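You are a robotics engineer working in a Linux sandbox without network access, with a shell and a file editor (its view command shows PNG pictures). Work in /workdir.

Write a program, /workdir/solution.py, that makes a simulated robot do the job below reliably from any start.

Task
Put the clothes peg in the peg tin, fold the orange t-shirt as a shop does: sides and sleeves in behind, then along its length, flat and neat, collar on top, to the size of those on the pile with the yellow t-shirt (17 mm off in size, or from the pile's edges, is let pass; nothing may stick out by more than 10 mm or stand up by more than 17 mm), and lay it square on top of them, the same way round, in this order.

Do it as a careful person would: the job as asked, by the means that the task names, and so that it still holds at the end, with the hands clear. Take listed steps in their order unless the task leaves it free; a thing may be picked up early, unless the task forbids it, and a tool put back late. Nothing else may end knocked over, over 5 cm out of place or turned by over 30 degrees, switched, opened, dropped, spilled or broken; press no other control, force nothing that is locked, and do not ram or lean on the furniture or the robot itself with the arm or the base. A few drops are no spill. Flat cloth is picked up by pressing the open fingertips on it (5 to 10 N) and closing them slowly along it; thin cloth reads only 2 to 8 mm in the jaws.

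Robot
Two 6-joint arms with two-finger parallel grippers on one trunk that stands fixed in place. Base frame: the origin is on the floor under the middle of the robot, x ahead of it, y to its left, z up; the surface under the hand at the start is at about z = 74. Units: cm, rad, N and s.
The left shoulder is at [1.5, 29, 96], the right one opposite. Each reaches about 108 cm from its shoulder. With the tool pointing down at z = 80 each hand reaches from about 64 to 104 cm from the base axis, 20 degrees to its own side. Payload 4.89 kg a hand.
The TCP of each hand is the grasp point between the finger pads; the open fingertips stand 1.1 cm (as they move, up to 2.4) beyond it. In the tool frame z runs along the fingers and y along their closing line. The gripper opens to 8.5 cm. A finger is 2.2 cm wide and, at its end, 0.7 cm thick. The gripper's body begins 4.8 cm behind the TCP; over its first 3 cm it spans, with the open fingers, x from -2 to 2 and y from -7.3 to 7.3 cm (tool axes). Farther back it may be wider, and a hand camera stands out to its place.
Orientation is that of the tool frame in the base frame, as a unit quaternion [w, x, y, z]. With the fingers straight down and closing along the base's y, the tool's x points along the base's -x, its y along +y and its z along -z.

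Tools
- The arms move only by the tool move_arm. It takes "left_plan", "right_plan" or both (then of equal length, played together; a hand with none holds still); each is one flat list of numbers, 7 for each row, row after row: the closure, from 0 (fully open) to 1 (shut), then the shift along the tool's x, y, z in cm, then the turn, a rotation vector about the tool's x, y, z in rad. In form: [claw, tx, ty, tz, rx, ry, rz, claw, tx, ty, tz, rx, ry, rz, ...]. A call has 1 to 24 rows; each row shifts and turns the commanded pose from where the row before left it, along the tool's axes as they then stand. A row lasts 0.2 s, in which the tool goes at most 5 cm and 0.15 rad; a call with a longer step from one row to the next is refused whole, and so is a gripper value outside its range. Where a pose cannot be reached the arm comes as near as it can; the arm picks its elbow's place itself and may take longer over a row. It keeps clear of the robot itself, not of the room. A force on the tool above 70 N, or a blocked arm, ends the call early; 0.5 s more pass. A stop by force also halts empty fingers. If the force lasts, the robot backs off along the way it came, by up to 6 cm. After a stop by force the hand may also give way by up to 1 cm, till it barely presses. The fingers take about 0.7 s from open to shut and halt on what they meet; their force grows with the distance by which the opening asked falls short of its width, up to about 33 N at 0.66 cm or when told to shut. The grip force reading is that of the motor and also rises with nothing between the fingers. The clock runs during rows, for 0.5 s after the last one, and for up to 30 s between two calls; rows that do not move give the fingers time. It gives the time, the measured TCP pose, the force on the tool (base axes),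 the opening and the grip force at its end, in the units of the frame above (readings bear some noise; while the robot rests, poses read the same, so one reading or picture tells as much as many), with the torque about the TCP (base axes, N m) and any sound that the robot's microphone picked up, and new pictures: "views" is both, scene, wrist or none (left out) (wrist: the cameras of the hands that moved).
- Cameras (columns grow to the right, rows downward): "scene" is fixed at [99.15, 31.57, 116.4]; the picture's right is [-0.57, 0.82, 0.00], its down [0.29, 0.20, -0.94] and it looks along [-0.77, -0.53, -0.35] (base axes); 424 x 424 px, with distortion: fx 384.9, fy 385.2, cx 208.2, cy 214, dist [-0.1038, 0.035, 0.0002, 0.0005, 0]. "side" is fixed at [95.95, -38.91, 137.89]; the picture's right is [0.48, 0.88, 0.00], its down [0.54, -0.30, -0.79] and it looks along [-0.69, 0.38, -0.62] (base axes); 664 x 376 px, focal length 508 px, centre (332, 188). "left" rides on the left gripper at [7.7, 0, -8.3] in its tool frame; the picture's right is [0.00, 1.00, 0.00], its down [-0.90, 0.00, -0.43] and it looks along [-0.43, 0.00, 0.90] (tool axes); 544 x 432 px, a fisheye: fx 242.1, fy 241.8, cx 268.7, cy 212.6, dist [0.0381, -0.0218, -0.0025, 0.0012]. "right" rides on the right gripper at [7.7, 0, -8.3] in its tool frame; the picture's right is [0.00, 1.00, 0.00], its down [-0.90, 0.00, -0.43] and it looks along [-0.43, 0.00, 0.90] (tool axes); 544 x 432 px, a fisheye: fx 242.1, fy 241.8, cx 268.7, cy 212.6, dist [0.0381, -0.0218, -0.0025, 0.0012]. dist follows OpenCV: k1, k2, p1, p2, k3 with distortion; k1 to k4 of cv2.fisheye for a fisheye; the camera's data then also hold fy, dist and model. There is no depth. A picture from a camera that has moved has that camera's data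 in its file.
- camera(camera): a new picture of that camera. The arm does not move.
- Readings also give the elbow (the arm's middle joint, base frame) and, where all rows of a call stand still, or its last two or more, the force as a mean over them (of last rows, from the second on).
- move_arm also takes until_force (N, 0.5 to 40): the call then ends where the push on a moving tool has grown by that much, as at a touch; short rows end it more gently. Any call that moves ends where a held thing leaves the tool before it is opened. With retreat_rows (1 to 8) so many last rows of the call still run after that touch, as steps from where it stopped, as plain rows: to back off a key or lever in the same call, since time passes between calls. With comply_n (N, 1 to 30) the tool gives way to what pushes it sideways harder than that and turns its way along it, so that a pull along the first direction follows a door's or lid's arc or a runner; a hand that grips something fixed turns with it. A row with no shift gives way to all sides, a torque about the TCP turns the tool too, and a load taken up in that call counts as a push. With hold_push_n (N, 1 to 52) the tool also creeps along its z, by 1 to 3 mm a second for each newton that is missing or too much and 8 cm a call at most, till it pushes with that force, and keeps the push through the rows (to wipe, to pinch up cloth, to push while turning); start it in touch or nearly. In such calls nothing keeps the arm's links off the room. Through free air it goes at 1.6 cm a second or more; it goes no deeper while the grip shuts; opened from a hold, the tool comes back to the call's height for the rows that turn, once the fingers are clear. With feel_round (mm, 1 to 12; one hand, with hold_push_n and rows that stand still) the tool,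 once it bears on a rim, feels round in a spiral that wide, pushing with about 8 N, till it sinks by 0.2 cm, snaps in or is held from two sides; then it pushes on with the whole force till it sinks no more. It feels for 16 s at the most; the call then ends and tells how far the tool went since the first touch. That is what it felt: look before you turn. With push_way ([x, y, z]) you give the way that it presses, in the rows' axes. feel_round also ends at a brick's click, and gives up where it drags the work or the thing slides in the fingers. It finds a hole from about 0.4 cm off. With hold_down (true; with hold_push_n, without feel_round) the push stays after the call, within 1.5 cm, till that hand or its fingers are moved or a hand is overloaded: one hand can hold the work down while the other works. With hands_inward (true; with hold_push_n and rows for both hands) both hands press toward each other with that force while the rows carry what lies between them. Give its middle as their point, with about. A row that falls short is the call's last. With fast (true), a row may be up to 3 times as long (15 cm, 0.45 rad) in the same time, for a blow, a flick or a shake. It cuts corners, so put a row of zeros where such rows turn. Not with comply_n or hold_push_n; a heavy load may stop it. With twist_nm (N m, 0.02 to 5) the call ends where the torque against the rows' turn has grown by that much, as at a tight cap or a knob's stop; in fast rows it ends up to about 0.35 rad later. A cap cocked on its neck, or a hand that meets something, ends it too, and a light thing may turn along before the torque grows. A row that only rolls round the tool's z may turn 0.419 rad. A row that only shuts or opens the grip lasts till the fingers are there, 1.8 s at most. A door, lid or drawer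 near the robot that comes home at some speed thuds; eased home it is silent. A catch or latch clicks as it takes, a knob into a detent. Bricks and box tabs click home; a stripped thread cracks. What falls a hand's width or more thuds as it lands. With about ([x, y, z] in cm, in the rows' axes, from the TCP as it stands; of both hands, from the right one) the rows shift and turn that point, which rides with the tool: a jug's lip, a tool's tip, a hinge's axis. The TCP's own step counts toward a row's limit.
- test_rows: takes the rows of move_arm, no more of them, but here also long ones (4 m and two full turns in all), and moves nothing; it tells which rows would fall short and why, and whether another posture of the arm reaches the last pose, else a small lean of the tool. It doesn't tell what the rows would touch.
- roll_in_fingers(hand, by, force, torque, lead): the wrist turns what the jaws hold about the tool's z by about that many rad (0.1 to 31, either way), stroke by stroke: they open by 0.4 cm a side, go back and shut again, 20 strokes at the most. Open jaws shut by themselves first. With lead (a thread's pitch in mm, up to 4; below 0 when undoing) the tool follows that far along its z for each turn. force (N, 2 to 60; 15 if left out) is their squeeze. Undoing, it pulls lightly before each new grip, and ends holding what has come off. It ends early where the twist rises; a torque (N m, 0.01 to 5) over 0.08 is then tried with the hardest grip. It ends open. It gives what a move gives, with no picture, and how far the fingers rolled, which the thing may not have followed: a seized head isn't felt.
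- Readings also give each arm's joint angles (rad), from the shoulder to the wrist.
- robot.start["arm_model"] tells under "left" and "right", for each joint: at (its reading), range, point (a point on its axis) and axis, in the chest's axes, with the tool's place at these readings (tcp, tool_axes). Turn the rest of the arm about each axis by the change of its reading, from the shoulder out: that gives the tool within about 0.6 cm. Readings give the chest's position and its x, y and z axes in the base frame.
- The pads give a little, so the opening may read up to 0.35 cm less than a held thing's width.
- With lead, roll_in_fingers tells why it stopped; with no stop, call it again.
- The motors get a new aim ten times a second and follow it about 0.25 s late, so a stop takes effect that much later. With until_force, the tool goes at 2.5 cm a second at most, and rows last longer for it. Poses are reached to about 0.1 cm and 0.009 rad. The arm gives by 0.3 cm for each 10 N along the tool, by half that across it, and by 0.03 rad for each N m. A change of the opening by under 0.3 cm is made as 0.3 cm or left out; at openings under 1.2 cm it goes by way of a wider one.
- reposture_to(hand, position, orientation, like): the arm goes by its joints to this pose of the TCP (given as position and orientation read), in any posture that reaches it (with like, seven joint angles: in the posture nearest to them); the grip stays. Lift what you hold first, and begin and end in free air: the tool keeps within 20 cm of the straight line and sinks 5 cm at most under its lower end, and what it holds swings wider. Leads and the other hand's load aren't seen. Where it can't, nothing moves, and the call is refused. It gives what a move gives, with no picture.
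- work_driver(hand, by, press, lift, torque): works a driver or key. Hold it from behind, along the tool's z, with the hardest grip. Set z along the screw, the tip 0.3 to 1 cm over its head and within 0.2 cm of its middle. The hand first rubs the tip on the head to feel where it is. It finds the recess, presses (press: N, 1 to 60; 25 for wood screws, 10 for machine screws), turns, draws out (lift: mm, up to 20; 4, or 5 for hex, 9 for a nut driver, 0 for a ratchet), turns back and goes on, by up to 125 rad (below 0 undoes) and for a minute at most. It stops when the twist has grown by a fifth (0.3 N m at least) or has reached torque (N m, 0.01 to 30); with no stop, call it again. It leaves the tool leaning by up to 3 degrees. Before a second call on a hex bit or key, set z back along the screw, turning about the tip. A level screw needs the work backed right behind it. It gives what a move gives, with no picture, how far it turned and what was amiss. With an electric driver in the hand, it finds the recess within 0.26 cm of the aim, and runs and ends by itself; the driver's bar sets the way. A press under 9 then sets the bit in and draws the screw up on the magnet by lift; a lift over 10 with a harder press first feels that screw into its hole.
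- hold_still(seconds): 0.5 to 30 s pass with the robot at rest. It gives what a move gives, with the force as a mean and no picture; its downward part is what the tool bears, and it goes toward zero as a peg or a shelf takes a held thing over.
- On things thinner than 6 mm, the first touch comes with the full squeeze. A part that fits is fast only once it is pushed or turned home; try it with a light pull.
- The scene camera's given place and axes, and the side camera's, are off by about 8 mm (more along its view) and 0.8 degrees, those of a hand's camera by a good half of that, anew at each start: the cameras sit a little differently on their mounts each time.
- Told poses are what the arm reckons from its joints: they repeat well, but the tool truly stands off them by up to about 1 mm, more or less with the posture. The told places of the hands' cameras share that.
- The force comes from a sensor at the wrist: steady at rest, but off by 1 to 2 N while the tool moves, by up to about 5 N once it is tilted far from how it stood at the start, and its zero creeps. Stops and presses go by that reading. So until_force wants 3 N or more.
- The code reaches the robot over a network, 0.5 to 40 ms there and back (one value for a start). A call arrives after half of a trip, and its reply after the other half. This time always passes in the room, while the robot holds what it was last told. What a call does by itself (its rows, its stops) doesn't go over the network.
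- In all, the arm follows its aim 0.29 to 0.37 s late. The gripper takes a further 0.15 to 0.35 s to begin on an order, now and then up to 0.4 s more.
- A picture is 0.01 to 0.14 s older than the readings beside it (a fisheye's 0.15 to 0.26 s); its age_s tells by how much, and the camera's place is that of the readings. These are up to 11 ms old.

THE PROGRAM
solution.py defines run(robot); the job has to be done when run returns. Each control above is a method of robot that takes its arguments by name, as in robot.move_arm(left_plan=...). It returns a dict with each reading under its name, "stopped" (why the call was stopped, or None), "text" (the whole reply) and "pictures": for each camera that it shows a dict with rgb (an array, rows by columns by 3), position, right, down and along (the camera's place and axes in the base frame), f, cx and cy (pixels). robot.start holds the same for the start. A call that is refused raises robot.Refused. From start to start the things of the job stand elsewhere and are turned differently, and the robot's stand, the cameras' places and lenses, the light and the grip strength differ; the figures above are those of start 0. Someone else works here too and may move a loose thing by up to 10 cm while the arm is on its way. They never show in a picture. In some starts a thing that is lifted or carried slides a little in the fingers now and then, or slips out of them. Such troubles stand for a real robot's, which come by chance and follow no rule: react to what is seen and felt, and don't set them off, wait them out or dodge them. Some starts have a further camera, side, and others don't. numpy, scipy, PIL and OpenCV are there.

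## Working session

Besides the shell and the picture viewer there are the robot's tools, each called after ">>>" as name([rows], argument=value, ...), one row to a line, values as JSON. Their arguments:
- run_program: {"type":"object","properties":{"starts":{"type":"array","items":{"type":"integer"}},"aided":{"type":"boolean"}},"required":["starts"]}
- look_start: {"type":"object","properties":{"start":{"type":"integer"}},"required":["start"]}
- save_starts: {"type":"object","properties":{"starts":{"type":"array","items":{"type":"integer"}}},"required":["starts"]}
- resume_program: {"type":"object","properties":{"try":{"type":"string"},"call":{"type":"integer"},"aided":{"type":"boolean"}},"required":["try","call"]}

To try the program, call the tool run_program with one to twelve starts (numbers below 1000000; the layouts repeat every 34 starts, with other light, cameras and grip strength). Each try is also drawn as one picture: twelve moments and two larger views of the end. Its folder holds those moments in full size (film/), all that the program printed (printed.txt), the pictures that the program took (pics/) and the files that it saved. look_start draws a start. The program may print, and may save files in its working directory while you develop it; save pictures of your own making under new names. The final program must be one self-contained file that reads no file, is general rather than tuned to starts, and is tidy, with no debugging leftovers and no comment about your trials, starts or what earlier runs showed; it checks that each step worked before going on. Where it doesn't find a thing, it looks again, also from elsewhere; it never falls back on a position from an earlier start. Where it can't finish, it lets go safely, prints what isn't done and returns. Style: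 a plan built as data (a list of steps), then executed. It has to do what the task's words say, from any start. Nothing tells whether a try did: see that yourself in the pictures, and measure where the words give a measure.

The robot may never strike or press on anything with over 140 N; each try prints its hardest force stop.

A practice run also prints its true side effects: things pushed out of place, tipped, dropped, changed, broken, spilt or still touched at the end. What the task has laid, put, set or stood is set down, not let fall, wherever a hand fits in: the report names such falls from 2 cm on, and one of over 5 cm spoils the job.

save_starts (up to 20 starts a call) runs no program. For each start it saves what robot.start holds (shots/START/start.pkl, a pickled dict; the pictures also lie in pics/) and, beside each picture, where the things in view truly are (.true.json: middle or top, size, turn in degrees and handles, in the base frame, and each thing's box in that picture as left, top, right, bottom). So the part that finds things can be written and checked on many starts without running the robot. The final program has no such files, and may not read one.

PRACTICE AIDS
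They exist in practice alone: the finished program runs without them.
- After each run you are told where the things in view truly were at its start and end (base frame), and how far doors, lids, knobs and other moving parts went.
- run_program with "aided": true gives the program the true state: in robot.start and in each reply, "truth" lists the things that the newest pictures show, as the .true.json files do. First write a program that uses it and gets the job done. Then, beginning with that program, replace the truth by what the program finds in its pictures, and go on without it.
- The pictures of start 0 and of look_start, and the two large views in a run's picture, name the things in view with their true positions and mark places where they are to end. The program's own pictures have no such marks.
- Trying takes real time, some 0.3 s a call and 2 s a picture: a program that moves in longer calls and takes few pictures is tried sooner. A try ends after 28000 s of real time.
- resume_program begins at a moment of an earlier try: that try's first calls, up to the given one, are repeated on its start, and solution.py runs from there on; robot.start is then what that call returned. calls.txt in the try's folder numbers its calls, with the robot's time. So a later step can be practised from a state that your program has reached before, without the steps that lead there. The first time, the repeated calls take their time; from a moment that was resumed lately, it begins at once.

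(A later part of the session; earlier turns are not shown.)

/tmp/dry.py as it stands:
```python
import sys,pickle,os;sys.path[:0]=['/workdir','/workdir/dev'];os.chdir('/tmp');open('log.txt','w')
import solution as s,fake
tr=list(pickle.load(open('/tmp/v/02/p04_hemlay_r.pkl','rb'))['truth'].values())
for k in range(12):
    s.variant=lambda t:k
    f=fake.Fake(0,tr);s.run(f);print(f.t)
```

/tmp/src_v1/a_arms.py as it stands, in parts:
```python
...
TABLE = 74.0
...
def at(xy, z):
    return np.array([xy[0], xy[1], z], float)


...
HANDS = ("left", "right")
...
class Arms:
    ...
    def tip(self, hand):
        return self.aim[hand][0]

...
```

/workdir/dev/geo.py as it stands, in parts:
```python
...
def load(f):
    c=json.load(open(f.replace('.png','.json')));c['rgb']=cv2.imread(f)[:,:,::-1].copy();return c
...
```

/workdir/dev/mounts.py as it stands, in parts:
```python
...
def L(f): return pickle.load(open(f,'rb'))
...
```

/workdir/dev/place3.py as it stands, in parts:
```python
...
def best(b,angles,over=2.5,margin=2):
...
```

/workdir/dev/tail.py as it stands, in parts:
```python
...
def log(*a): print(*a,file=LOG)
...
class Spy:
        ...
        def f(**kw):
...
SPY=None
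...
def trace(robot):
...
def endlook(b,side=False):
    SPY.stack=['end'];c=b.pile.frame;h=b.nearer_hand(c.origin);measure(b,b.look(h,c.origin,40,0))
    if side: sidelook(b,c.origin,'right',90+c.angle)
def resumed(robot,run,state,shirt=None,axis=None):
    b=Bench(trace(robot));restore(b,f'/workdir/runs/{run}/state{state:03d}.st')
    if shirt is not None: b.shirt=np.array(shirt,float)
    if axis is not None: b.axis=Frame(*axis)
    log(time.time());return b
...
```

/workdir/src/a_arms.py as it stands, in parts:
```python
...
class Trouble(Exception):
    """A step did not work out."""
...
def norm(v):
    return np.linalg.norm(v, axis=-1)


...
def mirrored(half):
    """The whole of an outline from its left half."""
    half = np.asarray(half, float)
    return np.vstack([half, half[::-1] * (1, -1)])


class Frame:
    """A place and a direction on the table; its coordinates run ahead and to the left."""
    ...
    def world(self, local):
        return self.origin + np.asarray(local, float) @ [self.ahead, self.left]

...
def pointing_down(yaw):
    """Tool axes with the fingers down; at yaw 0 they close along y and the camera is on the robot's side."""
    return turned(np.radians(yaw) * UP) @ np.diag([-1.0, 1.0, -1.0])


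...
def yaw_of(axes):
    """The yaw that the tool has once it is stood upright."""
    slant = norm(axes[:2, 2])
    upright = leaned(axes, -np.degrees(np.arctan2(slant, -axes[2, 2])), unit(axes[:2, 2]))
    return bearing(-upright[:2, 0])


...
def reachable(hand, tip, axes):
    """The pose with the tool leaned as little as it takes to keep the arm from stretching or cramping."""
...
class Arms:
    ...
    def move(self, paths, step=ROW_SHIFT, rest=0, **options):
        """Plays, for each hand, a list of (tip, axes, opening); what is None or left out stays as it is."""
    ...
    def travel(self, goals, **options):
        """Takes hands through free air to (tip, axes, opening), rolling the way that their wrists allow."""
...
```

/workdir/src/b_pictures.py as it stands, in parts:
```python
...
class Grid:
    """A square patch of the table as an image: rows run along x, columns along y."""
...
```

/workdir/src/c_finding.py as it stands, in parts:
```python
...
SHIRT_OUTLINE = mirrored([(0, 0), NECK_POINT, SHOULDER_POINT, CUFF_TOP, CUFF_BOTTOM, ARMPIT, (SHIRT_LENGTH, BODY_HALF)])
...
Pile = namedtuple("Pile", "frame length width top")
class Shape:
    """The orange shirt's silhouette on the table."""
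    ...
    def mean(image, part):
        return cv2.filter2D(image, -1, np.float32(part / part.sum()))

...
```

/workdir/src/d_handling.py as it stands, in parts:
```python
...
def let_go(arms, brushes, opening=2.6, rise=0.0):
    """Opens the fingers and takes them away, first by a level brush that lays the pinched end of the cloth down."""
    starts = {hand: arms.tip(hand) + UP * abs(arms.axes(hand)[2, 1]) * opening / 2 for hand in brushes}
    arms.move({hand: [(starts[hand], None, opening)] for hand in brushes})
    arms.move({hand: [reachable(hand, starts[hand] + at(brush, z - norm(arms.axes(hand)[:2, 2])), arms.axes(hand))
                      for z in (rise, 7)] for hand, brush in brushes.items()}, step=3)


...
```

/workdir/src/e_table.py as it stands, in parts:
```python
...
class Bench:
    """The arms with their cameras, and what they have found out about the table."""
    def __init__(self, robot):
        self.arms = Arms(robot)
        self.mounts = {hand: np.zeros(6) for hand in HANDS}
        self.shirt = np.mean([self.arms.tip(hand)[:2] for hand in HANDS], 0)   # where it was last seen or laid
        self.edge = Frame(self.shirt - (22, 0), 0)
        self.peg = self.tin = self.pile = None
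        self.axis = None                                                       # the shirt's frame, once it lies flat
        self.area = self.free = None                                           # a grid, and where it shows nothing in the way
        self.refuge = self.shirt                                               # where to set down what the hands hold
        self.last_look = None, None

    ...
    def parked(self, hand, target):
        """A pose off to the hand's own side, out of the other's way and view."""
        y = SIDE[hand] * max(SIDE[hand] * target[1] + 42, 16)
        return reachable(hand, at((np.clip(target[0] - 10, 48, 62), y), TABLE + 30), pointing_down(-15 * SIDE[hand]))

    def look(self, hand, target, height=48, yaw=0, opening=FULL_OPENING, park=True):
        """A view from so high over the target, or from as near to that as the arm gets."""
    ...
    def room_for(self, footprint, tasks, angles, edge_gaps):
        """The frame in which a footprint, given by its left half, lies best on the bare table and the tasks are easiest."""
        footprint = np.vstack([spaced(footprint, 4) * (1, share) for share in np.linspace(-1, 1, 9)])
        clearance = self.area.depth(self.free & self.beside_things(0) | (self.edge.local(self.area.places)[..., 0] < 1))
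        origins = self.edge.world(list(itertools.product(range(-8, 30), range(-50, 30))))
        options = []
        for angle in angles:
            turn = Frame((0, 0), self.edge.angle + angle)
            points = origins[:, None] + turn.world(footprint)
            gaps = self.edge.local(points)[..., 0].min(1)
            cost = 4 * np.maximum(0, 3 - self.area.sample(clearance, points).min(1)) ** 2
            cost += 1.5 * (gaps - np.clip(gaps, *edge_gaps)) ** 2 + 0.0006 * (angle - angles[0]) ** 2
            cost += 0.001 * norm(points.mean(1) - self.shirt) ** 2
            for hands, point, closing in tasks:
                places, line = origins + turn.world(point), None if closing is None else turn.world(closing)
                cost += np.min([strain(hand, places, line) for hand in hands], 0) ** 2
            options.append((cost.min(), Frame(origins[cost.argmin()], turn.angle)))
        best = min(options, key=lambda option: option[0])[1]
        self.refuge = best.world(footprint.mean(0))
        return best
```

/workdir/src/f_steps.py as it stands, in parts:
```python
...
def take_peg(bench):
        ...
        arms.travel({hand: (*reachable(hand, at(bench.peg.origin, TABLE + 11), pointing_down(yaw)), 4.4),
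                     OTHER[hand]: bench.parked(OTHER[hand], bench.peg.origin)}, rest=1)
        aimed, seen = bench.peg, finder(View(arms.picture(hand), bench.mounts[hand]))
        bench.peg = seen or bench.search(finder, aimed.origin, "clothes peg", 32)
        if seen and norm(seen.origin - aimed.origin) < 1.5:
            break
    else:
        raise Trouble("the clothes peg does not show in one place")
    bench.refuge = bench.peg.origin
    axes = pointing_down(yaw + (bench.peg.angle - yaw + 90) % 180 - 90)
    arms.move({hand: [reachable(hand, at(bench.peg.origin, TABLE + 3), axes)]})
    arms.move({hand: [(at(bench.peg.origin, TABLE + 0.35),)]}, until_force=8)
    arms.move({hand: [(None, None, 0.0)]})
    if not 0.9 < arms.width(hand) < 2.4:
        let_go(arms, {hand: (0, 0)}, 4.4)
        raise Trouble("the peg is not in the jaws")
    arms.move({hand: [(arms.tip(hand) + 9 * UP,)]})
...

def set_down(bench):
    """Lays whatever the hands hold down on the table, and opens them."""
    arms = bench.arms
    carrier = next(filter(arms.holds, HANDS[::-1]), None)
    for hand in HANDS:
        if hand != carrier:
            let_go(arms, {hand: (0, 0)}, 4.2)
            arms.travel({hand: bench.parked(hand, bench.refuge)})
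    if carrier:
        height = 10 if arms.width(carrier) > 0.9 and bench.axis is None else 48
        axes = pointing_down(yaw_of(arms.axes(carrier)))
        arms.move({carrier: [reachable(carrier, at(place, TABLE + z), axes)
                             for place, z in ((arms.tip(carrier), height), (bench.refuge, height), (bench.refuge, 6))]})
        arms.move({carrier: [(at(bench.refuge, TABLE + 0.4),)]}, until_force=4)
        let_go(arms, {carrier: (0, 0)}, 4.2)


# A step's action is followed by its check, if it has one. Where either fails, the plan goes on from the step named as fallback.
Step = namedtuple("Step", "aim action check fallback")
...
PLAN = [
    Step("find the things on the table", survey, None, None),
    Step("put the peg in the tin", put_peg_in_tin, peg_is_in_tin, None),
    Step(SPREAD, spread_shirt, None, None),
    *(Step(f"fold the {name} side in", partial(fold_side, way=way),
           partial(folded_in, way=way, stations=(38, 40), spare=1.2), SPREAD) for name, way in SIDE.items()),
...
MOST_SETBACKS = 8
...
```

```bash
cd /workdir; cat dev/mk.sh dev/tail.py; cat dev/dry.py; cat dev/x6.py
```

```text
cd /workdir; cat src/*.py dev/tail.py "$@" > solution.py; python3 -m py_compile solution.py

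# ================= dev harness
import os, pickle, time, sys, traceback
LOG=open('log.txt','a',buffering=1)
def log(*a): print(*a,file=LOG)
def variant(tag):
    os.makedirs('/tmp/var',exist_ok=True)
    for i in range(99):
        try: os.mkdir(f'/tmp/var/{tag}{i}'); return i
        except FileExistsError: pass
def r1(x,n=1): return np.round(np.asarray(x,float),n).tolist()
def fmt(x):
    if isinstance(x,Frame): return f'F({r1(x.origin)},{x.angle:.1f})'
    if isinstance(x,Pile): return f'P({fmt(x.frame)},{r1(x[1:])})'
    if isinstance(x,Shape): return f'S({r1(x.centre)},{x.area:.0f}{",UP" if x.face_up else ""})'
    if isinstance(x,Bite): return f'B({r1(x.anchor)},out{bearing(x.outward):.0f},yaw{yaw_of(x.axes):.0f},lean{np.degrees(np.arccos(-x.axes[2,2])):.0f})'
    if isinstance(x,np.ndarray): return str(r1(x,2)) if x.size<13 else ''
    if isinstance(x,dict): return '{'+' '.join(f'{k[0]}:{fmt(v)}' for k,v in x.items())+'}'
    if isinstance(x,(tuple,list)): return '('+' '.join(map(fmt,x))+')' if len(x)<5 else ''
    if isinstance(x,(float,np.floating)): return f'{x:.2f}'
    if isinstance(x,(str,int,bool,np.bool_,type(None))): return str(x)
    return ''
class Spy:
    def __init__(s,r): s.r=r; s.start=r.start; s.Refused=r.Refused; s.n=0; s.last=r.start; s.truth={}; s.note(r.start); s.k=0; s.stack=[]; s.bench=None
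    def note(s,r):
        for t in r.get('truth') or []:
            if 'centre' in t: s.truth[t['name']]=t
        if 'left_position' in r: s.last=r
    def __getattr__(s,name):
        def f(**kw):
            r=getattr(s.r,name)(**kw); s.note(r)
            if name!='test_rows': s.n+=1
            for l in r['text'].split('\n'):
                if l and not l.startswith(('clock','left_','right_','chest','left joints','right joints','pictures','stops so far')) and name!='camera': log('TXT',s.n,l[:200])
            if name=='camera':
                p=dict(r['pictures'][kw['camera']]); s.k+=1; tag='-'.join(x[:11] for x in s.stack[:2]); f=f"p{s.k:02d}_{tag}_{kw['camera'][0]}"
                p['truth']=dict(s.truth); p['reading']={k:v for k,v in s.last.items() if k not in('pictures','text','truth','arm_model')}
                b=s.bench;p['mount']=b.mounts.get(kw['camera']);p['edge']=(b.edge.origin,b.edge.angle);p['shirt']=b.shirt;p['axis']=b.axis and (b.axis.origin,b.axis.angle)
                p['rgb']=cv2.imencode('.png',p['rgb'])[1];pickle.dump(p,open(f+'.pkl','wb'));log('  '*len(s.stack),'pic',f)
            return r
        return f
    def show(s):
        r=s.last;t=s.truth.get('orange t-shirt')
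        return ' '.join(f"{h[0]}:z{r[h+'_position'][2]-2.4:.1f} w{r[h+'_gripper_width']}" for h in HANDS)+(f" T{t['own_corners']} n{t['neck']} top{t['top_z']} o{t['lies_open']}".replace(', ',',') if t else '')
SPY=None
def traced(f,quiet=False):
    def g(*a,**k):
        if not quiet: log('  '*len(SPY.stack)+f'[{SPY.n}] {SPY.last["clock"]}s',f.__name__,*[x for x in map(fmt,a) if x]);SPY.stack.append(f.__name__)
        try: r=f(*a,**k)
        except Trouble as e: log('  '*len(SPY.stack),'TROUBLE in',f.__name__,e);raise
        finally:
            if not quiet: SPY.stack.pop()
        if quiet: log('  '*len(SPY.stack),f.__name__,'->',fmt(r))
        elif f.__name__ in('pinch','let_go'): log('  '*len(SPY.stack),'   ',SPY.show())
        elif f.__name__=='tauten': log('  '*len(SPY.stack),'    half',round(a[0].half,2))
        return r
    g.__name__=f.__name__;g.__doc__=f.__doc__;return g
def trace(robot):
    global SPY
    SPY=Spy(robot);G=globals()
    if G.get('_traced'): return SPY
    G['_traced']=1
    for n in LOUD:
        if n in G: G[n]=traced(G[n])
    for n in QUIET:
        if n in G: G[n]=traced(G[n],True)
    Span.tauten=traced(Span.tauten);Bench.room_for=traced(Bench.room_for,True);Bench.see_shirt=traced(Bench.see_shirt,True)
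    init=Bench.__init__
    def init2(s,r): init(s,r);SPY.bench=s
    Bench.__init__=init2
    return SPY
LOUD='survey put_peg_in_tin take_peg spread_shirt stretch_out lay_by_hem swap_hem smooth_sleeves fold_sides fold_over fold_length lay_on_pile pinch let_go recover inspect'.split()
QUIET='calibrated_mounts find_edge find_tin find_peg find_pile find_flat_shirt peg_is_in_tin loose_end straightened refitted sleeve_end'.split()
def snapshot(b):
    pickle.dump({k:((v.origin,v.angle) if isinstance(v,Frame) else ((v.frame.origin,v.frame.angle),*v[1:]) if isinstance(v,Pile) else v) for k,v in vars(b).items() if k not in('arms','area')}|{'area':b.area and (b.area.origin+70)},open(f'state{SPY.n:03d}.st','wb'))
def restore(b,f):
    for k,v in pickle.load(open(f,'rb')).items():
        setattr(b,k,v if v is None else Frame(*v) if k in('edge','peg','axis') else Pile(Frame(*v[0]),*v[1:]) if k=='pile' else Grid(v,70,2) if k=='area' else v)
def measure(b,view):
    T=SPY.truth;t=T['folded yellow t-shirt'];F=Frame(t['centre'][:2],t['yaw']+90);s=find_shirt(b.colours(view,Grid(F.origin,22,8),79.2),F.origin);loc=F.local(s.outline)
    H=half_widths(s,F,[-8,-4,0,4,7]);back=[F.local(s.edge(F.world((0,a)),-F.ahead))[0] for a in(6,0,-6)];front=[loc[w*loc[:,1]>0,0].max() for w in(1,-1)]
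    o=T['orange t-shirt'];m=f"x {loc[:,0].min():.1f}..{loc[:,0].max():.1f} y {loc[:,1].min():.1f}..{loc[:,1].max():.1f} size {np.ptp(loc[:,0]):.1f}x{np.ptp(loc[:,1]):.1f} top {o['top_z']} mean {o['centre'][2]}"
    print(m);log('MEASURE',m,'| L',r1(H[:,0]),'R',r1(H[:,1]),'back',r1(back),'front',r1(front),'corners',r1(F.local(np.array(o['corners'])[:,:2])),'own',r1(F.local(np.array(o['own_corners'])[:,:2])),'neck',r1(F.local(o['neck'][:2])))
def sidelook(b,c,h,ang,d=26,z=81.5):
    ax=leaned(pointing_down(ang),45,heading(ang));tip=at(c-d*heading(ang),z)-ax@CAMERA
    b.arms.travel({h:(*(tip+12*UP,ax),8.5),OTHER[h]:b.parked(OTHER[h],c)});b.arms.move({h:[(tip,)]},rest=1);b.view(h);b.arms.move({h:[(tip+12*UP,)]})
def endlook(b,side=False):
    SPY.stack=['end'];c=b.pile.frame;h=b.nearer_hand(c.origin);measure(b,b.look(h,c.origin,40,0))
    if side: sidelook(b,c.origin,'right',90+c.angle)
def resumed(robot,run,state,shirt=None,axis=None):
    b=Bench(trace(robot));restore(b,f'/workdir/runs/{run}/state{state:03d}.st')
    if shirt is not None: b.shirt=np.array(shirt,float)
    if axis is not None: b.axis=Frame(*axis)
    log(time.time());return b
def guarded(f):
    def run(robot):
        try: f(robot)
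        except Exception as e: log(traceback.format_exc());print('FAILED',repr(e))
        log(time.time())
    return run
def stereo(b,c):
    h=b.nearer_hand(c);SPY.stack=['stereo']
    for o in (-6,6): b.look(h,c+(0,o),27+4*(norm(c-b.pile.frame.origin)<5),0)
    SPY.stack=[]
def cam(b,names=('scene',)):
    for n in names:
        try: b.arms.robot.camera(camera=n)
        except b.arms.robot.Refused: pass
import os,sys
exec(open('/workdir/dev/mounts.py').read())
os.makedirs('/tmp/dry',exist_ok=True);os.chdir('/tmp/dry');os.system('rm -f log.txt *.pkl')
exec(open('/workdir/dev/tail.py').read())
from fake import Fake
pics,mounts=L('/tmp/cal238.pkl')
class F(Fake):
    k=0
    def camera(s,camera):
        own=[p for h,p in pics if h==camera];s.k+=1
        return dict(text='',stopped=None,pictures={camera:own[s.k%len(own)]},truth=None)
def shp(P,axis):
    g=Grid(axis.world((20,0)),40,5);m=np.zeros((g.size,)*2,np.uint8)
    cv2.fillPoly(m,[np.int32((axis.world(P)-g.origin)*5)[:,::-1].copy()],1);return Shape(g,m>0)
def attempt(f,*a):
    try: f(*a);print(f.__name__,'ok',SPY.last['clock'])
    except Exception: print(f.__name__,traceback.format_exc()[-700:])
b=Bench(trace(F(0)))
attempt(survey,b)
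ax=Frame((42,-15),3)
b.search=lambda finder,near,what,*a:(b.look('left',near),dict(peg=b.peg).get(what[-3:],False))[1]
find_peg=lambda *p:b.peg
attempt(take_peg,b)
Bench.see_shirt=lambda s,z=0:(s.look('right',s.shirt,50),S)[1]
S=shp(SHIRT_OUTLINE,ax)
fs=find_shirt;find_shirt=lambda c,n:S
attempt(stretch_out,b,S)
attempt(lay_by_hem,b,shp(SHIRT_OUTLINE,Frame((70,-15),180)),Frame((45,-15),180))
attempt(spread_shirt,b)
b.axis=ax
attempt(fold_sides,b)
S=shp(mirrored([(0,0),(-1.6,5.5),(0,8.7),(42.6,7.7)]),ax)
attempt(fold_length,b)
S=shp(mirrored([(0,0),(-1.6,5.5),(0,8.7),(20.6,8.7)]),ax)
b.see_pile=lambda:0
attempt(lay_on_pile,b)
attempt(endlook,b)
cv2.imwrite('/workdir/dev/m.jpg',cv2.resize(b.free[::-1,::-1].astype(np.uint8)*255,None,fx=2,fy=2))
VAR=[dict(SLEEVE_BITE=a,SLEEVE_DRAW=b,SLEEVE_CREASE=c) for a,b,c in ((2.8,3,7.3),(3.8,2.5,7.3),(3.3,2,7.0))]
@guarded
def run(robot):
    k=variant('x6a_');V=VAR[k%len(VAR)];globals().update(V);log('variant',k,V,time.time());print('variant',k)
    b=Bench(trace(robot))
    for s in PLAN: globals()[s.__name__](b);snapshot(b)
    endlook(b)
```

```bash
cd /workdir; cat dev/mounts.py dev/fake.py dev/seq2.py dev/fin.py dev/ends.py dev/lay.py; ls runs | tail -20
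```

```text
import sys,time;sys.path.insert(0,'/workdir/dev')
from geo import *
for f in sorted(glob.glob('/workdir/src/*.py')): exec(compile(open(f).read(),f,'exec'))
np.set_printoptions(precision=2,suppress=True,linewidth=200)
def mont(out,c,f='/workdir/dev/m.jpg'):
    out=list(out)
    while len(out)%c: out.append(out[0]*0)
    cv2.imwrite(f,np.vstack([np.hstack(out[i:i+c]) for i in range(0,len(out),c)]),[1,88])
def up(im): return np.ascontiguousarray(im[::-1,::-1,::-1])
def draw(im,G,pts,col=(0,0,255),closed=True):
    cv2.polylines(im,[np.int32((np.asarray(pts)-G.origin)*G.per_cm*8)[:,::-1].copy()],closed,col,1,cv2.LINE_AA,3)
def label(im,t):
    for i,l in enumerate(t.split('\n')):
        cv2.putText(im,l,(3,13+14*i),0,.42,(0,0,0),3);cv2.putText(im,l,(3,13+14*i),0,.42,(255,255,255),1)
    return im
def L(f): return pickle.load(open(f,'rb'))
def P(f):
    p=L(f);p['rgb']=cv2.imdecode(p['rgb'],-1);return p
def pics(run,pat='p*'): return sorted(glob.glob(f'/workdir/runs/{run}/{pat}.pkl'))
def raw(fs,c=3,k=.6): mont([label(cv2.resize(P(f)['rgb'][:,:,::-1],None,fx=k,fy=k,interpolation=cv2.INTER_AREA),f.split('/')[-2][-6:]+' '+f.split('/')[-1][:-4]) for f in fs],c)
def last_mounts(run):
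    M={}
    for f in pics(run): M[f[-5]]=L(f)['mount']
    return M
"""kinematic stand-in for dry runs of the motion code"""
import pickle,numpy as np,sys
from scipy.spatial.transform import Rotation as Ro
class Fake:
    class Refused(Exception): pass
    def __init__(s,n=0,truth=None):
        s.start=pickle.load(open(f'/workdir/shots/{n}/start.pkl','rb'));s.start['truth']=truth;s.r=dict(s.start);s.t=0
        s.P={h:(np.array(s.r[h+'_position']),Ro.from_quat(np.roll(s.r[h+'_orientation'],-1))) for h in('left','right')}
    def move_arm(s,**kw):
        r=dict(s.r);r['text']='';r['stopped']=None
        for h in s.P:
            if h+'_plan' in kw:
                rows=np.reshape(kw[h+'_plan'],(-1,7));p,R=s.P[h];assert len(rows)<=24
                for w in rows:
                    assert np.linalg.norm(w[1:4])<=5 and (np.linalg.norm(w[4:])<=.15 or np.abs(w[1:6]).max()<1e-6),w
                    p=p+R.apply(w[1:4]);R=R*Ro.from_rotvec(w[4:])
                s.P[h]=(p,R);r[h+'_position']=p.round(2).tolist();r[h+'_orientation']=np.roll(R.as_quat(),1).tolist();r[h+'_gripper_width']=max(.35,8.5*(1-w[0]));r[h+'_force']=[0,0,round(max(0,(76.65-p[2])*33),1)]
        s.t+=.5+.2*len(rows);r['clock']=round(s.t,1);s.r=r;return r
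    def camera(s,camera): return dict(text='',stopped=None,pictures=s.start['pictures'],truth=s.start['truth'])
# seq2.py N RUN... : all shirt views incl. stretch
exec(open('/workdir/dev/seq.py').read().split("if __name__")[0])
out=[];n=int(sys.argv[1])
for run in sys.argv[2:]:
    fs=[f for f in pics(run) if not any(w in f for w in('survey','peg'))]
    row=[plan(f) for f in fs];row+=[np.zeros((205,205,3),np.uint8)]*(-len(row)%n);out+=row
mont(out,n)
# fin.py RUN... : carry pictures, end view, side view, height map
exec(open('/workdir/dev/st.py').read().split("if __name__")[0]);exec(open('/workdir/dev/ends.py').read().split("\n",1)[1].split("if __name__")[0]);exec(open('/workdir/dev/crop.py').read().split("\n",2)[2].split("if __name__")[0])
def hmap(a,b):
    ps=[P(a),P(b)];vs=[View(p,p['mount']) for p in ps];T=ps[0]['truth']['orange t-shirt'];g=Grid((0,0),16,8);on=T['centre'][2]>78
    t=ps[0]['truth']['folded yellow t-shirt'];F=Frame(t['centre'][:2],t['yaw']+90) if on else Frame(T['centre'][:2],ps[0]['axis'][1]);g.places=F.world(g.places)
    z0=78.2 if on else 74;H,S=heights(vs,g,np.arange(z0-.5,z0+5,.1));c=Colours(vs[0],Frame(*ps[0]['edge']),g,z0+1.2).cloth();m=g.depth(ndimage.binary_fill_holes(c))>.9
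    q=np.percentile(H[m],[50,95,99]);return label(cv2.resize(cv2.applyColorMap(np.uint8(np.clip((H-z0)/4,0,1)*255*m),cv2.COLORMAP_TURBO)[::-1,::-1],(321,321)),f"{a.split('/')[-2][9:]} true {T['top_z']} {q.round(1)}")
if __name__=='__main__':
    out=[]
    for run in sys.argv[2:]:
        fs=pics(run+'*');st=[f for f in fs if 'stereo' in f]
        for f in fs:
            if f[-5]=='s': out.append(crop(f,r=20,n=321))
            elif f in st[1::2]: out.append(hmap(st[st.index(f)-1],f))
            elif 'end' in f.split('/')[-1] or f==([g for g in fs if 'lay_on' in g and g[-5]!='s']or[0])[-1]: out.append(tile(f))
    mont(out,int(sys.argv[1]))
exec(open('/workdir/dev/mounts.py').read())
def tile(f):
    p=P(f);v=View(p,p['mount']);name=f.split('/')[-2][:3]+f.split('/')[-2][9:]+' '+f.split('/')[-1][:-4]
    if v.position[2]<90:
        d=unit(v.axes[:2,2]);g=Grid((0,0),16,10);u,w=np.meshgrid(np.linspace(16,-16,321),np.linspace(86,70,161))
        T=p['truth'];c=np.array(T['orange t-shirt']['centre'][:2]);dist=(c-v.position[:2])@d
        pts=np.dstack([v.position[:2]+dist*d+u[...,None]*across(d),w]);uv=project(dict(p,position=v.position,right=v.axes[:,0],down=v.axes[:,1],along=v.axes[:,2]),pts).astype(np.float32)
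        im=cv2.remap(p['rgb'],uv[...,0],uv[...,1],cv2.INTER_CUBIC)[:,:,::-1].copy()
        for z in range(74,85,2): cv2.line(im,(0,(86-z)*10),(12,(86-z)*10),(255,0,0));cv2.putText(im,str(z),(14,(86-z)*10+4),0,.35,(255,0,0))
        return label(np.vstack([im,np.zeros((160,321,3),np.uint8)]),name)
    G=Grid((0,0),16,10);xy=G.places
    if 'end' in f or 'inspect' in f:
        t=p['truth']['folded yellow t-shirt'];F=Frame(t['centre'][:2],t['yaw']+90);G.places=F.world(xy);im=v.plan(G,79.2)[0].copy();draw(im,G,FOLDED_OUTLINE*(10.95,9),(0,0,255))
    else: G.places=Frame(*p['axis']).world(xy+(10,0));im=v.plan(G,75.1)[0]
    return label(up(im),name)
if __name__=='__main__':
    out=[]
    for run in sys.argv[2:]:
        fs=pics(run+'*');out+=[tile(f) for f in fs if any(w in f.split('/')[-1] for w in('side_','end'))or f==([g for g in fs if 'lay_on' in g]or[0])[-1]]
    mont(out,int(sys.argv[1]))
import sys;sys.path.insert(0,'/workdir/dev')
from geo import *
R=lambda v:[round(x) for x in v[:2]]
for s in range(34):
    T=truth(s);y=T.get('folded yellow t-shirt');t=T.get('peg tin');o=T['orange t-shirt'];p=T.get('clothes peg')
    print(s,'pile',y and (R(y['centre']),round(y['yaw']+90)),'tin',t and R(t['centre']),'peg',p and R(p['centre']),'heap',R(o['centre']),'cuff',R(o['own_corners'][2]))
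025_start111
025_start113
026_start109
027_start109
028_start109
029_start109
030_start114
030_start115
030_start137
030_start142
030_start148
030_start149
030_start171
030_start176
031_start109
032_start109
033_start109
034_start109
035_start109
036_start0
```

```bash
cd /workdir; python3 - <<'E'
import re
p='src/f_steps.py';s=open(p).read()
a=s.index('def set_down(bench)');b=s.index("# A step's action is followed")
s=s[:a]+'''def set_down(bench):
    """Lays whatever the hands hold down on the table, and opens them."""
    arms, (place, height) = bench.arms, bench.refuge
    carrier = next(filter(arms.holds, HANDS[::-1]), None)
    for hand in HANDS:
        if hand != carrier:
            let_go(arms, {hand: (0, 0)}, 4.2)
            arms.travel({hand: bench.parked(hand, place)})
    if carrier:
        axes = pointing_down(yaw_of(arms.axes(carrier)))
        arms.move({carrier: [reachable(carrier, at(xy, TABLE + z), axes)
                             for xy, z in ((arms.tip(carrier), height), (place, height), (place, 6))]})
        arms.move({carrier: [(at(place, TABLE + 0.4),)]}, until_force=4)
        let_go(arms, {carrier: (0, 0)}, 4.2)


'''+s[b:]
a=s.index('def run(robot)')
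s=s[:a]+'''def succeeds(bench, aim, action, check=None):
    """Does an action and checks it; one that only missed its hold is repeated at once."""
    for _ in range(2):
        try:
            action(bench)
            if check and not check(bench):
                raise Trouble("the result is not as it should be")
            return True
        except Trouble as trouble:
            print(f"Could not {aim}: {trouble}.")
            if not isinstance(trouble, Missed):
                break
    return False


def run(robot):
    bench = Bench(robot)
    aims = [step.aim for step in PLAN]
    index = setbacks = 0
    while index < len(PLAN) and setbacks < MOST_SETBACKS:
        aim, action, check, fallback = PLAN[index]
        if succeeds(bench, aim, action, check):
            index += 1
        else:
            setbacks += 1
            index = aims.index(fallback or aim)
            succeeds(bench, "set down what the hands hold", set_down)
    print("Done." if index == len(PLAN) else "Not done: " + "; ".join(aims[index:]) + ".")
'''
s=s.replace("bench.refuge = bench.peg.origin","bench.refuge = bench.peg.origin, 10")
open(p,'w').write(s)
p='src/e_table.py';s=open(p).read()
s=s.replace("self.refuge = self.shirt                                               # where to set down what the hands hold",
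"self.refuge = self.shirt, 10                                           # where to set down what is held, and from how high")
s=s.replace("self.refuge = best.world(footprint.mean(0))","self.refuge = best.world(footprint.mean(0)), 48")
open(p,'w').write(s)

p='dev/tail.py';s=open(p).read()
s=s.replace(""",yaw{yaw_of(x.axes):.0f},lean{np.degrees(np.arccos(-x.axes[2,2])):.0f})'""",""")'
    if isinstance(x,np.ndarray) and x.shape==(3,3): return f'yaw{yaw_of(x):.0f},lean{np.degrees(np.arccos(min(1,-x[2,2]))):.0f}'""")
a=s.index("LOUD='survey");b=s.index("def measure")
s=s[:a]+'''LOUD='survey put_peg_in_tin take_peg spread_shirt stretch_out lay_by_hem swap_hem fold_side fold_sleeve fold_over fold_length lay_on_pile pat_flat pinch let_go set_down relief shift_pile turn_over'.split()
QUIET='calibrated_mounts find_edge find_tin find_peg find_pile find_flat_shirt peg_is_in_tin loose_end straightened easiest_axes folded_in has_pile_size lies_square'.split()
def pack(v):
    if isinstance(v,Frame): return ('F',v.origin,v.angle)
    if isinstance(v,Pile): return ('P',pack(v.frame),*v[1:])
    if isinstance(v,Grid): return ('G',v.origin+70)
    return ('V',v)
def unpack(v):
    return Frame(*v[1:]) if v[0]=='F' else Pile(unpack(v[1]),*v[2:]) if v[0]=='P' else Grid(v[1],70,2) if v[0]=='G' else v[1]
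def snapshot(b,i):
    pickle.dump({k:pack(v) for k,v in vars(b).items() if k not in('arms','last_look')},open(f'state{SPY.n:03d}_{i}.st','wb'))
def restore(b,f):
    for k,v in pickle.load(open(f,'rb')).items(): setattr(b,k,unpack(v))
RUN=run;PLAN0=list(PLAN)
def again(f):
    if f is None: return None
    return partial(globals()[f.func.__name__],**f.keywords) if isinstance(f,partial) else globals()[f.__name__]
def play(robot,state=None,stop=None,end=True,most=None):
    """the real executor, traced; state = 'run/stateNNN_i' resumes at step i"""
    global MOST_SETBACKS
    spy=trace(robot);first=int(state.split('_')[-1]) if state else 0;skip=set(range(first));log(time.time())
    if most: MOST_SETBACKS=most
    def wrapped(i,st):
        def act(b):
            if i==0 and state: restore(b,f'/workdir/runs/{state}.st')
            if i in skip: return
            log(f'== {i} {st.aim}');snapshot(b,i);again(st.action)(b)
        def chk(b):
            if i in skip: skip.discard(i);return True
            return again(st.check)(b) if st.check else True
        return st._replace(action=act,check=chk)
    PLAN[:]=[wrapped(i,st) for i,st in enumerate(PLAN0)][:stop]
    RUN(spy);b=spy.bench;snapshot(b,99)
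    if end and stop is None and b.pile and norm(b.shirt-b.pile.frame.origin)<8: endlook(b)
    return b
'''+s[b:]
a=s.index("def resumed");b=s.index("def guarded")
s=s[:a]+'''def resumed(robot,state):
    b=Bench(trace(robot));restore(b,f'/workdir/runs/{state}.st');log(time.time());return b
'''+s[b:]
open(p,'w').write(s)
E
cat > dev/x0.py <<'E'
@guarded
def run(robot): play(robot,most=3)
E
cat > dev/dry.py <<'E'
import os,sys
exec(open('/workdir/dev/mounts.py').read())
os.makedirs('/tmp/dry',exist_ok=True);os.chdir('/tmp/dry');os.system('rm -f log.txt *.pkl')
exec(open('/workdir/dev/tail.py').read())
from fake import Fake
pics,mounts=L('/tmp/cal238.pkl')
class F(Fake):
    k=0
    def camera(s,camera):
        own=[p for h,p in pics if h==camera];s.k+=1
        return dict(text='',stopped=None,pictures={camera:own[s.k%len(own)]},truth=None)
def shp(P,axis):
    g=Grid(axis.world((20,0)),40,5);m=np.zeros((g.size,)*2,np.uint8)
    cv2.fillPoly(m,[np.int32((axis.world(P)-g.origin)*5)[:,::-1].copy()],1);return Shape(g,m>0)
def attempt(f,*a):
    t=time.time()
    try: r=f(*a);print(f.__name__,'ok',r,SPY.last['clock'],round(time.time()-t,1))
    except Exception: print(f.__name__,traceback.format_exc()[-700:])
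b=Bench(trace(F(0)))
attempt(survey,b);snapshot(b,1);restore(b,f'state{SPY.n:03d}_1.st')
ax=Frame((42,-15),3)
srch=b.search
b.search=lambda finder,near,what,*a:(b.look('left',near),dict(peg=b.peg).get(what[-3:],False))[1]
find_peg=lambda *p:b.peg
tin_in=lambda b,v:b.tin
attempt(put_peg_in_tin,b)
Bench.see_shirt=lambda s,z=0:(s.look('right',s.shirt,50),S)[1]
S=shp(SHIRT_OUTLINE,ax)
fs=find_shirt;find_shirt=lambda c,n:S
attempt(stretch_out,b,S)
attempt(lay_by_hem,b,shp(SHIRT_OUTLINE,Frame((70,-15),180)),Frame((45,-15),180))
attempt(spread_shirt,b)
b.axis=ax
for w in(1,-1): attempt(fold_side,b,w)
for w in(1,-1): attempt(fold_sleeve,b,w)
S=shp(mirrored([(0,0),(-1.6,5.5),(0,8.7),(42.6,7.7)]),ax)
attempt(folded_in,b,1,range(5,40,2),2)
attempt(fold_length,b)
S=shp(mirrored([(0,0),(-1.6,5.5),(0,8.7),(20.6,8.7)]),ax)
attempt(has_pile_size,b)
b.see_pile=lambda:0
attempt(lay_on_pile,b)
S=shp(mirrored([(11,0),(11,9),(-11,9)]),b.pile.frame)
attempt(lies_square,b)
attempt(pat_flat,b)
attempt(set_down,b)
b.arms.move({'right':[(None,None,0.)]})
attempt(set_down,b)
cv2.imwrite('/workdir/dev/m.jpg',cv2.resize(b.free[::-1,::-1].astype(np.uint8)*255,None,fx=2,fy=2))
E
ls /tmp/cal238.pkl; python3 dev/dry.py; grep -v pic /tmp/dry/log.txt | cut -c1-170 | head -80
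```

```text
/tmp/cal238.pkl
survey ok None 18.2 12.0
put_peg_in_tin Traceback (most recent call last):
  File "/workdir/dev/dry.py", line 17, in attempt
    try: r=f(*a);print(f.__name__,'ok',r,SPY.last['clock'],round(time.time()-t,1))
           ~^^^^
  File "<string>", line 50, in g
  File "/workdir/src/f_steps.py", line 85, in put_peg_in_tin
    hand = take_peg(bench)
  File "<string>", line 50, in g
  File "/workdir/src/f_steps.py", line 75, in take_peg
    raise Trouble("the peg is not in the jaws")
Trouble: the peg is not in the jaws

stretch_out ok None 70.5 0.7
lay_by_hem ok None 99.3 1.5
spread_shirt ok None 132.0 2.6
fold_side ok None 146.9 0.2
fold_side ok None 162.8 0.1
fold_sleeve ok None 180.5 0.2
fold_sleeve ok None 198.0 0.1
folded_in ok True 200.7 0.0
fold_length ok None 216.6 0.6
has_pile_size ok True 221.4 0.0
lay_on_pile ok None 243.8 1.5
lies_square ok False 249.0 0.0
pat_flat ceback (most recent call last):
  File "/workdir/dev/dry.py", line 17, in attempt
    try: r=f(*a);print(f.__name__,'ok',r,SPY.last['clock'],round(time.time()-t,1))
           ~^^^^
  File "<string>", line 50, in g
  File "/workdir/src/f_steps.py", line 331, in pat_flat
    places, heights = relief(bench)
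                      ~~~~~~^^^^^^^
  File "<string>", line 50, in g
  File "/workdir/src/f_steps.py", line 323, in relief
    return grid.places[inside], height_map(views, grid, bench.pile.top + np.arange(0, 6.5, 0.1))[inside]
           ~~~~~~~~~~~^^^^^^^^
IndexError: boolean index did not match indexed array along axis 0; size of axis is 273 but size of corresponding boolean axis is 401

set_down ok None 261.8 0.0
set_down ok None 273.2 0.0
[0] 0.0s survey
   calibrated_mounts -> {l:[0.03, 0.56, -0.06, 0.0, -0.0, -0.0] r:[0.32, 0.14, -0.04, -0.01, -0.0, 0.0]}
   find_edge -> F([37.7, -20.5],0.0)
   find_pile -> P(F([76.7, 3.7],24.6),[21.8, 17.5, 77.5])
   find_tin -> F([45.7, 9.0],90.0)
   find_peg -> F([47.7, -8.2],-5.0)
[14] 18.2s put_peg_in_tin
   peg_is_in_tin -> False
  [16] 21.7s take_peg
    [23] 27.4s let_go {l:(0 0)} 4.40
         l:z81.3 w4.4 r:z104.0 w8.5
     TROUBLE in take_peg the peg is not in the jaws
   TROUBLE in put_peg_in_tin the peg is not in the jaws
[25] 29.4s stretch_out S([62.6, -14.0],1464)
   room_for -> F([53.7, -12.5],-80.0)
   loose_end -> B([83.3, -24.9],out-87)
  [25] 29.4s pinch {r:B([83.3, -24.9],out-87)} 4.20
     easiest_axes -> {r:yaw3,lean0}
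       l:z81.3 w4.4 r:z74.3 w0.35
  [34] 48.4s pinch {l:B([52.7, 4.3],out10)} 4.20
     easiest_axes -> {l:yaw-80,lean0}
       l:z74.3 w0.35 r:z77.5 w0.35
   room_for -> F([36.7, -37.5],10.0)
  [39] 58.1s tauten 21.80
       half 21.9
  [47] 68.5s let_go {l:(0 0) r:(0 0)} 4.20
       l:z82.5 w4.2 r:z82.5 w4.2
[49] 70.5s lay_by_hem S([49.3, -15.0],1466) F([45.0, -15.0],-180.0)
   room_for -> F([49.7, -43.5],30.0)
  [49] 70.5s pinch {l:B([29.6, -0.8],out180) r:B([29.6, -29.4],out180)} 3.20
     easiest_axes -> {l:yaw-90,lean0 r:yaw-98,lean20}
       l:z74.2 w0.35 r:z74.2 w0.35
  [55] 83.7s tauten 17.00
       half 17.09
  [65] 97.3s let_go {l:[2.6, 1.5] r:[2.6, 1.5]}
       l:z81.7 w2.6 r:z81.7 w2.6
[67] 99.3s spread_shirt
   find_flat_shirt -> F([41.9, -15.1],3.1)
  [69] 102.0s lay_by_hem S([62.6, -14.0],1464) F([84.6, -12.8],3.2)
     room_for -> F([49.7, -43.5],30.0)
    [69] 102.0s pinch {l:B([81.5, 1.6],out3) r:B([83.2, -27.5],out3)} 3.20
       easiest_axes -> {l:yaw-87,lean0 r:yaw-87,lean0}
         l:z74.2 w0.35 r:z74.2 w0.35
    [74] 113.7s tauten 17.00
         half 17.0
    [84] 127.3s let_go {l:[2.6, 1.5] r:[2.6, 1.5]}
         l:z81.7 w2.6 r:z81.7 w2.6
   find_flat_shirt -> F([41.9, -15.1],3.1)
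[88] 132.0s fold_side 1
  [90] 133.1s fold_over [81.42, 0.88] [-0.05, 1.0] 7.45 -0.30 1.10
    [91] 135.2s pinch {l:B([81.4, 0.9],out93)} 2.80
       easiest_axes -> {l:yaw3,lean0}
         l:z74.2 w0.35 r:z104.0 w8.5
    [96] 144.9s let_go {l:[0.11, -1.5]}
         l:z82.3 w2.6 r:z104.0 w8.5
[98] 146.9s fold_side -1
  [100] 149.6s fold_over [82.78, -26.98] [0.05, -1.0] -7.45 -0.30 1.10
    [101] 150.9s pinch {r:B([82.8, -27.0],out-87)} 2.80
       easiest_axes -> {r:yaw3,lean0}
         l:z104.0 w2.6 r:z74.2 w0.35
    [106] 160.8s let_go {r:[-0.04, 1.5]}
         l:z104.0 w2.6 r:z82.1 w2.6
[108] 162.8s fold_sleeve 1
  [110] 165.5s fold_over [53.27, 4.92] [0.27, 0.96] 6.95 2.50 1.20
    [111] 167.6s pinch {l:B([53.3, 4.9],out75)} 2.80
       easiest_axes -> {l:yaw-15,lean0}
         l:z74.2 w0.35 r:z104.0 w8.5
    [116] 178.5s let_go {l:[-0.07, -1.5]}
         l:z82.2 w2.6 r:z104.0 w8.5
[118] 180.5s fold_sleeve -1
  [120] 183.2s fold_over [55.14, -33.78] [0.42, -0.91] -6.95 2.50 1.90
    [121] 184.5s pinch {r:B([55.1, -33.8],out-65)} 2.80
       easiest_axes -> {r:yaw25,lean0}
         l:z104.0 w2.6 r:z74.2 w0.35
    [126] 196.0s let_go {r:[-0.23, 1.48]}
         l:z104.0 w2.6 r:z82.9 w2.6
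 folded_in -> True
[130] 200.7s fold_length
   straightened -> F([42.0, -15.0],2.8)
  [132] 201.8s pinch {l:B([82.2, -7.6],out3) r:B([82.6, -18.5],out3)} 3.20 0.30
```

```bash
cd /workdir; sh dev/mk.sh dev/x0.py; python3 dev/lay.py
```

```text
0 pile ([76, 4], 24) tin [46, 9] peg [48, -8] heap [54, -20] cuff [60, -29]
1 pile ([61, 13], 28) tin [38, 26] peg [36, 7] heap [52, -10] cuff [55, -21]
2 pile ([77, 0], -25) tin [46, 16] peg [48, -10] heap [60, -21] cuff [63, -31]
3 pile ([67, 0], 14) tin [38, 19] peg [37, -4] heap [53, -20] cuff [54, -31]
4 pile ([84, 7], -14) tin [61, 18] peg [60, -8] heap [76, -21] cuff [83, -29]
5 pile ([66, 8], -10) tin [43, 20] peg [41, 1] heap [59, -21] cuff [64, -31]
6 pile ([78, 10], -16) tin [48, 25] peg [50, 0] heap [61, -15] cuff [64, -25]
7 pile ([66, 1], -4) tin [41, 9] peg [47, -4] heap [50, -25] cuff [53, -36]
8 pile ([85, 18], 8) tin [62, 30] peg [60, 3] heap [80, -10] cuff [84, -20]
9 pile ([67, 0], -15) tin [44, 13] peg [47, -6] heap [46, -24] cuff [53, -32]
10 pile None tin [68, 14] peg [66, 1] heap [72, -23] cuff [74, -34]
11 pile ([63, -3], 26) tin [40, 7] peg [41, -9] heap [54, -26] cuff [59, -35]
12 pile ([67, 11], 25) tin [38, 22] peg [45, 5] heap [51, -12] cuff [54, -22]
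13 pile ([70, 9], 14) tin None peg [43, 3] heap [55, -11] cuff [60, -21]
14 pile ([78, 6], 11) tin [52, 19] peg [56, 8] heap [66, -25] cuff [67, -36]
15 pile ([90, 26], 10) tin [61, 39] peg [73, 31] heap [73, 6] cuff [77, -4]
16 pile None tin [56, 15] peg [61, -2] heap [70, -20] cuff [78, -28]
17 pile ([74, 2], 1) tin [49, 14] peg [47, -8] heap [51, -22] cuff [57, -31]
18 pile ([72, 9], 11) tin [44, 17] peg [48, 4] heap [52, -21] cuff [57, -31]
19 pile ([81, -3], -11) tin [54, 15] peg [51, -9] heap [71, -26] cuff [76, -36]
20 pile None tin [74, 8] peg [70, -10] heap [86, -30] cuff [92, -38]
21 pile ([68, -7], -8) tin [37, 9] peg [45, -7] heap [45, -35] cuff [54, -42]
22 pile ([65, 2], 23) tin [39, 15] peg [44, -4] heap [52, -23] cuff [61, -30]
23 pile ([59, 2], 11) tin [37, 18] peg [36, 7] heap [55, -22] cuff [60, -32]
24 pile ([65, 9], -11) tin [36, 20] peg [42, -2] heap [51, -19] cuff [55, -30]
25 pile None tin [64, 49] peg [68, 30] heap [70, 15] cuff [77, 6]
26 pile ([88, 16], -4) tin [56, 34] peg [69, 25] heap [70, 0] cuff [74, -10]
27 pile ([63, 5], 8) tin [36, 12] peg [40, -7] heap [46, -30] cuff [49, -40]
28 pile ([82, 3], 19) tin [52, 12] peg [50, -6] heap [66, -19] cuff [71, -29]
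29 pile ([82, -2], 29) tin [52, 8] peg [52, -3] heap [62, -32] cuff [65, -42]
30 pile ([62, 13], -4) tin None peg [35, 19] heap [45, -4] cuff [50, -13]
31 pile None tin [78, 26] peg [86, 9] heap [87, -19] cuff [92, -29]
32 pile ([88, 18], -8) tin [65, 25] peg [68, 13] heap [82, -13] cuff [85, -24]
33 pile ([58, 14], 0) tin [36, 21] peg [36, 1] heap [44, -13] cuff [52, -20]
```

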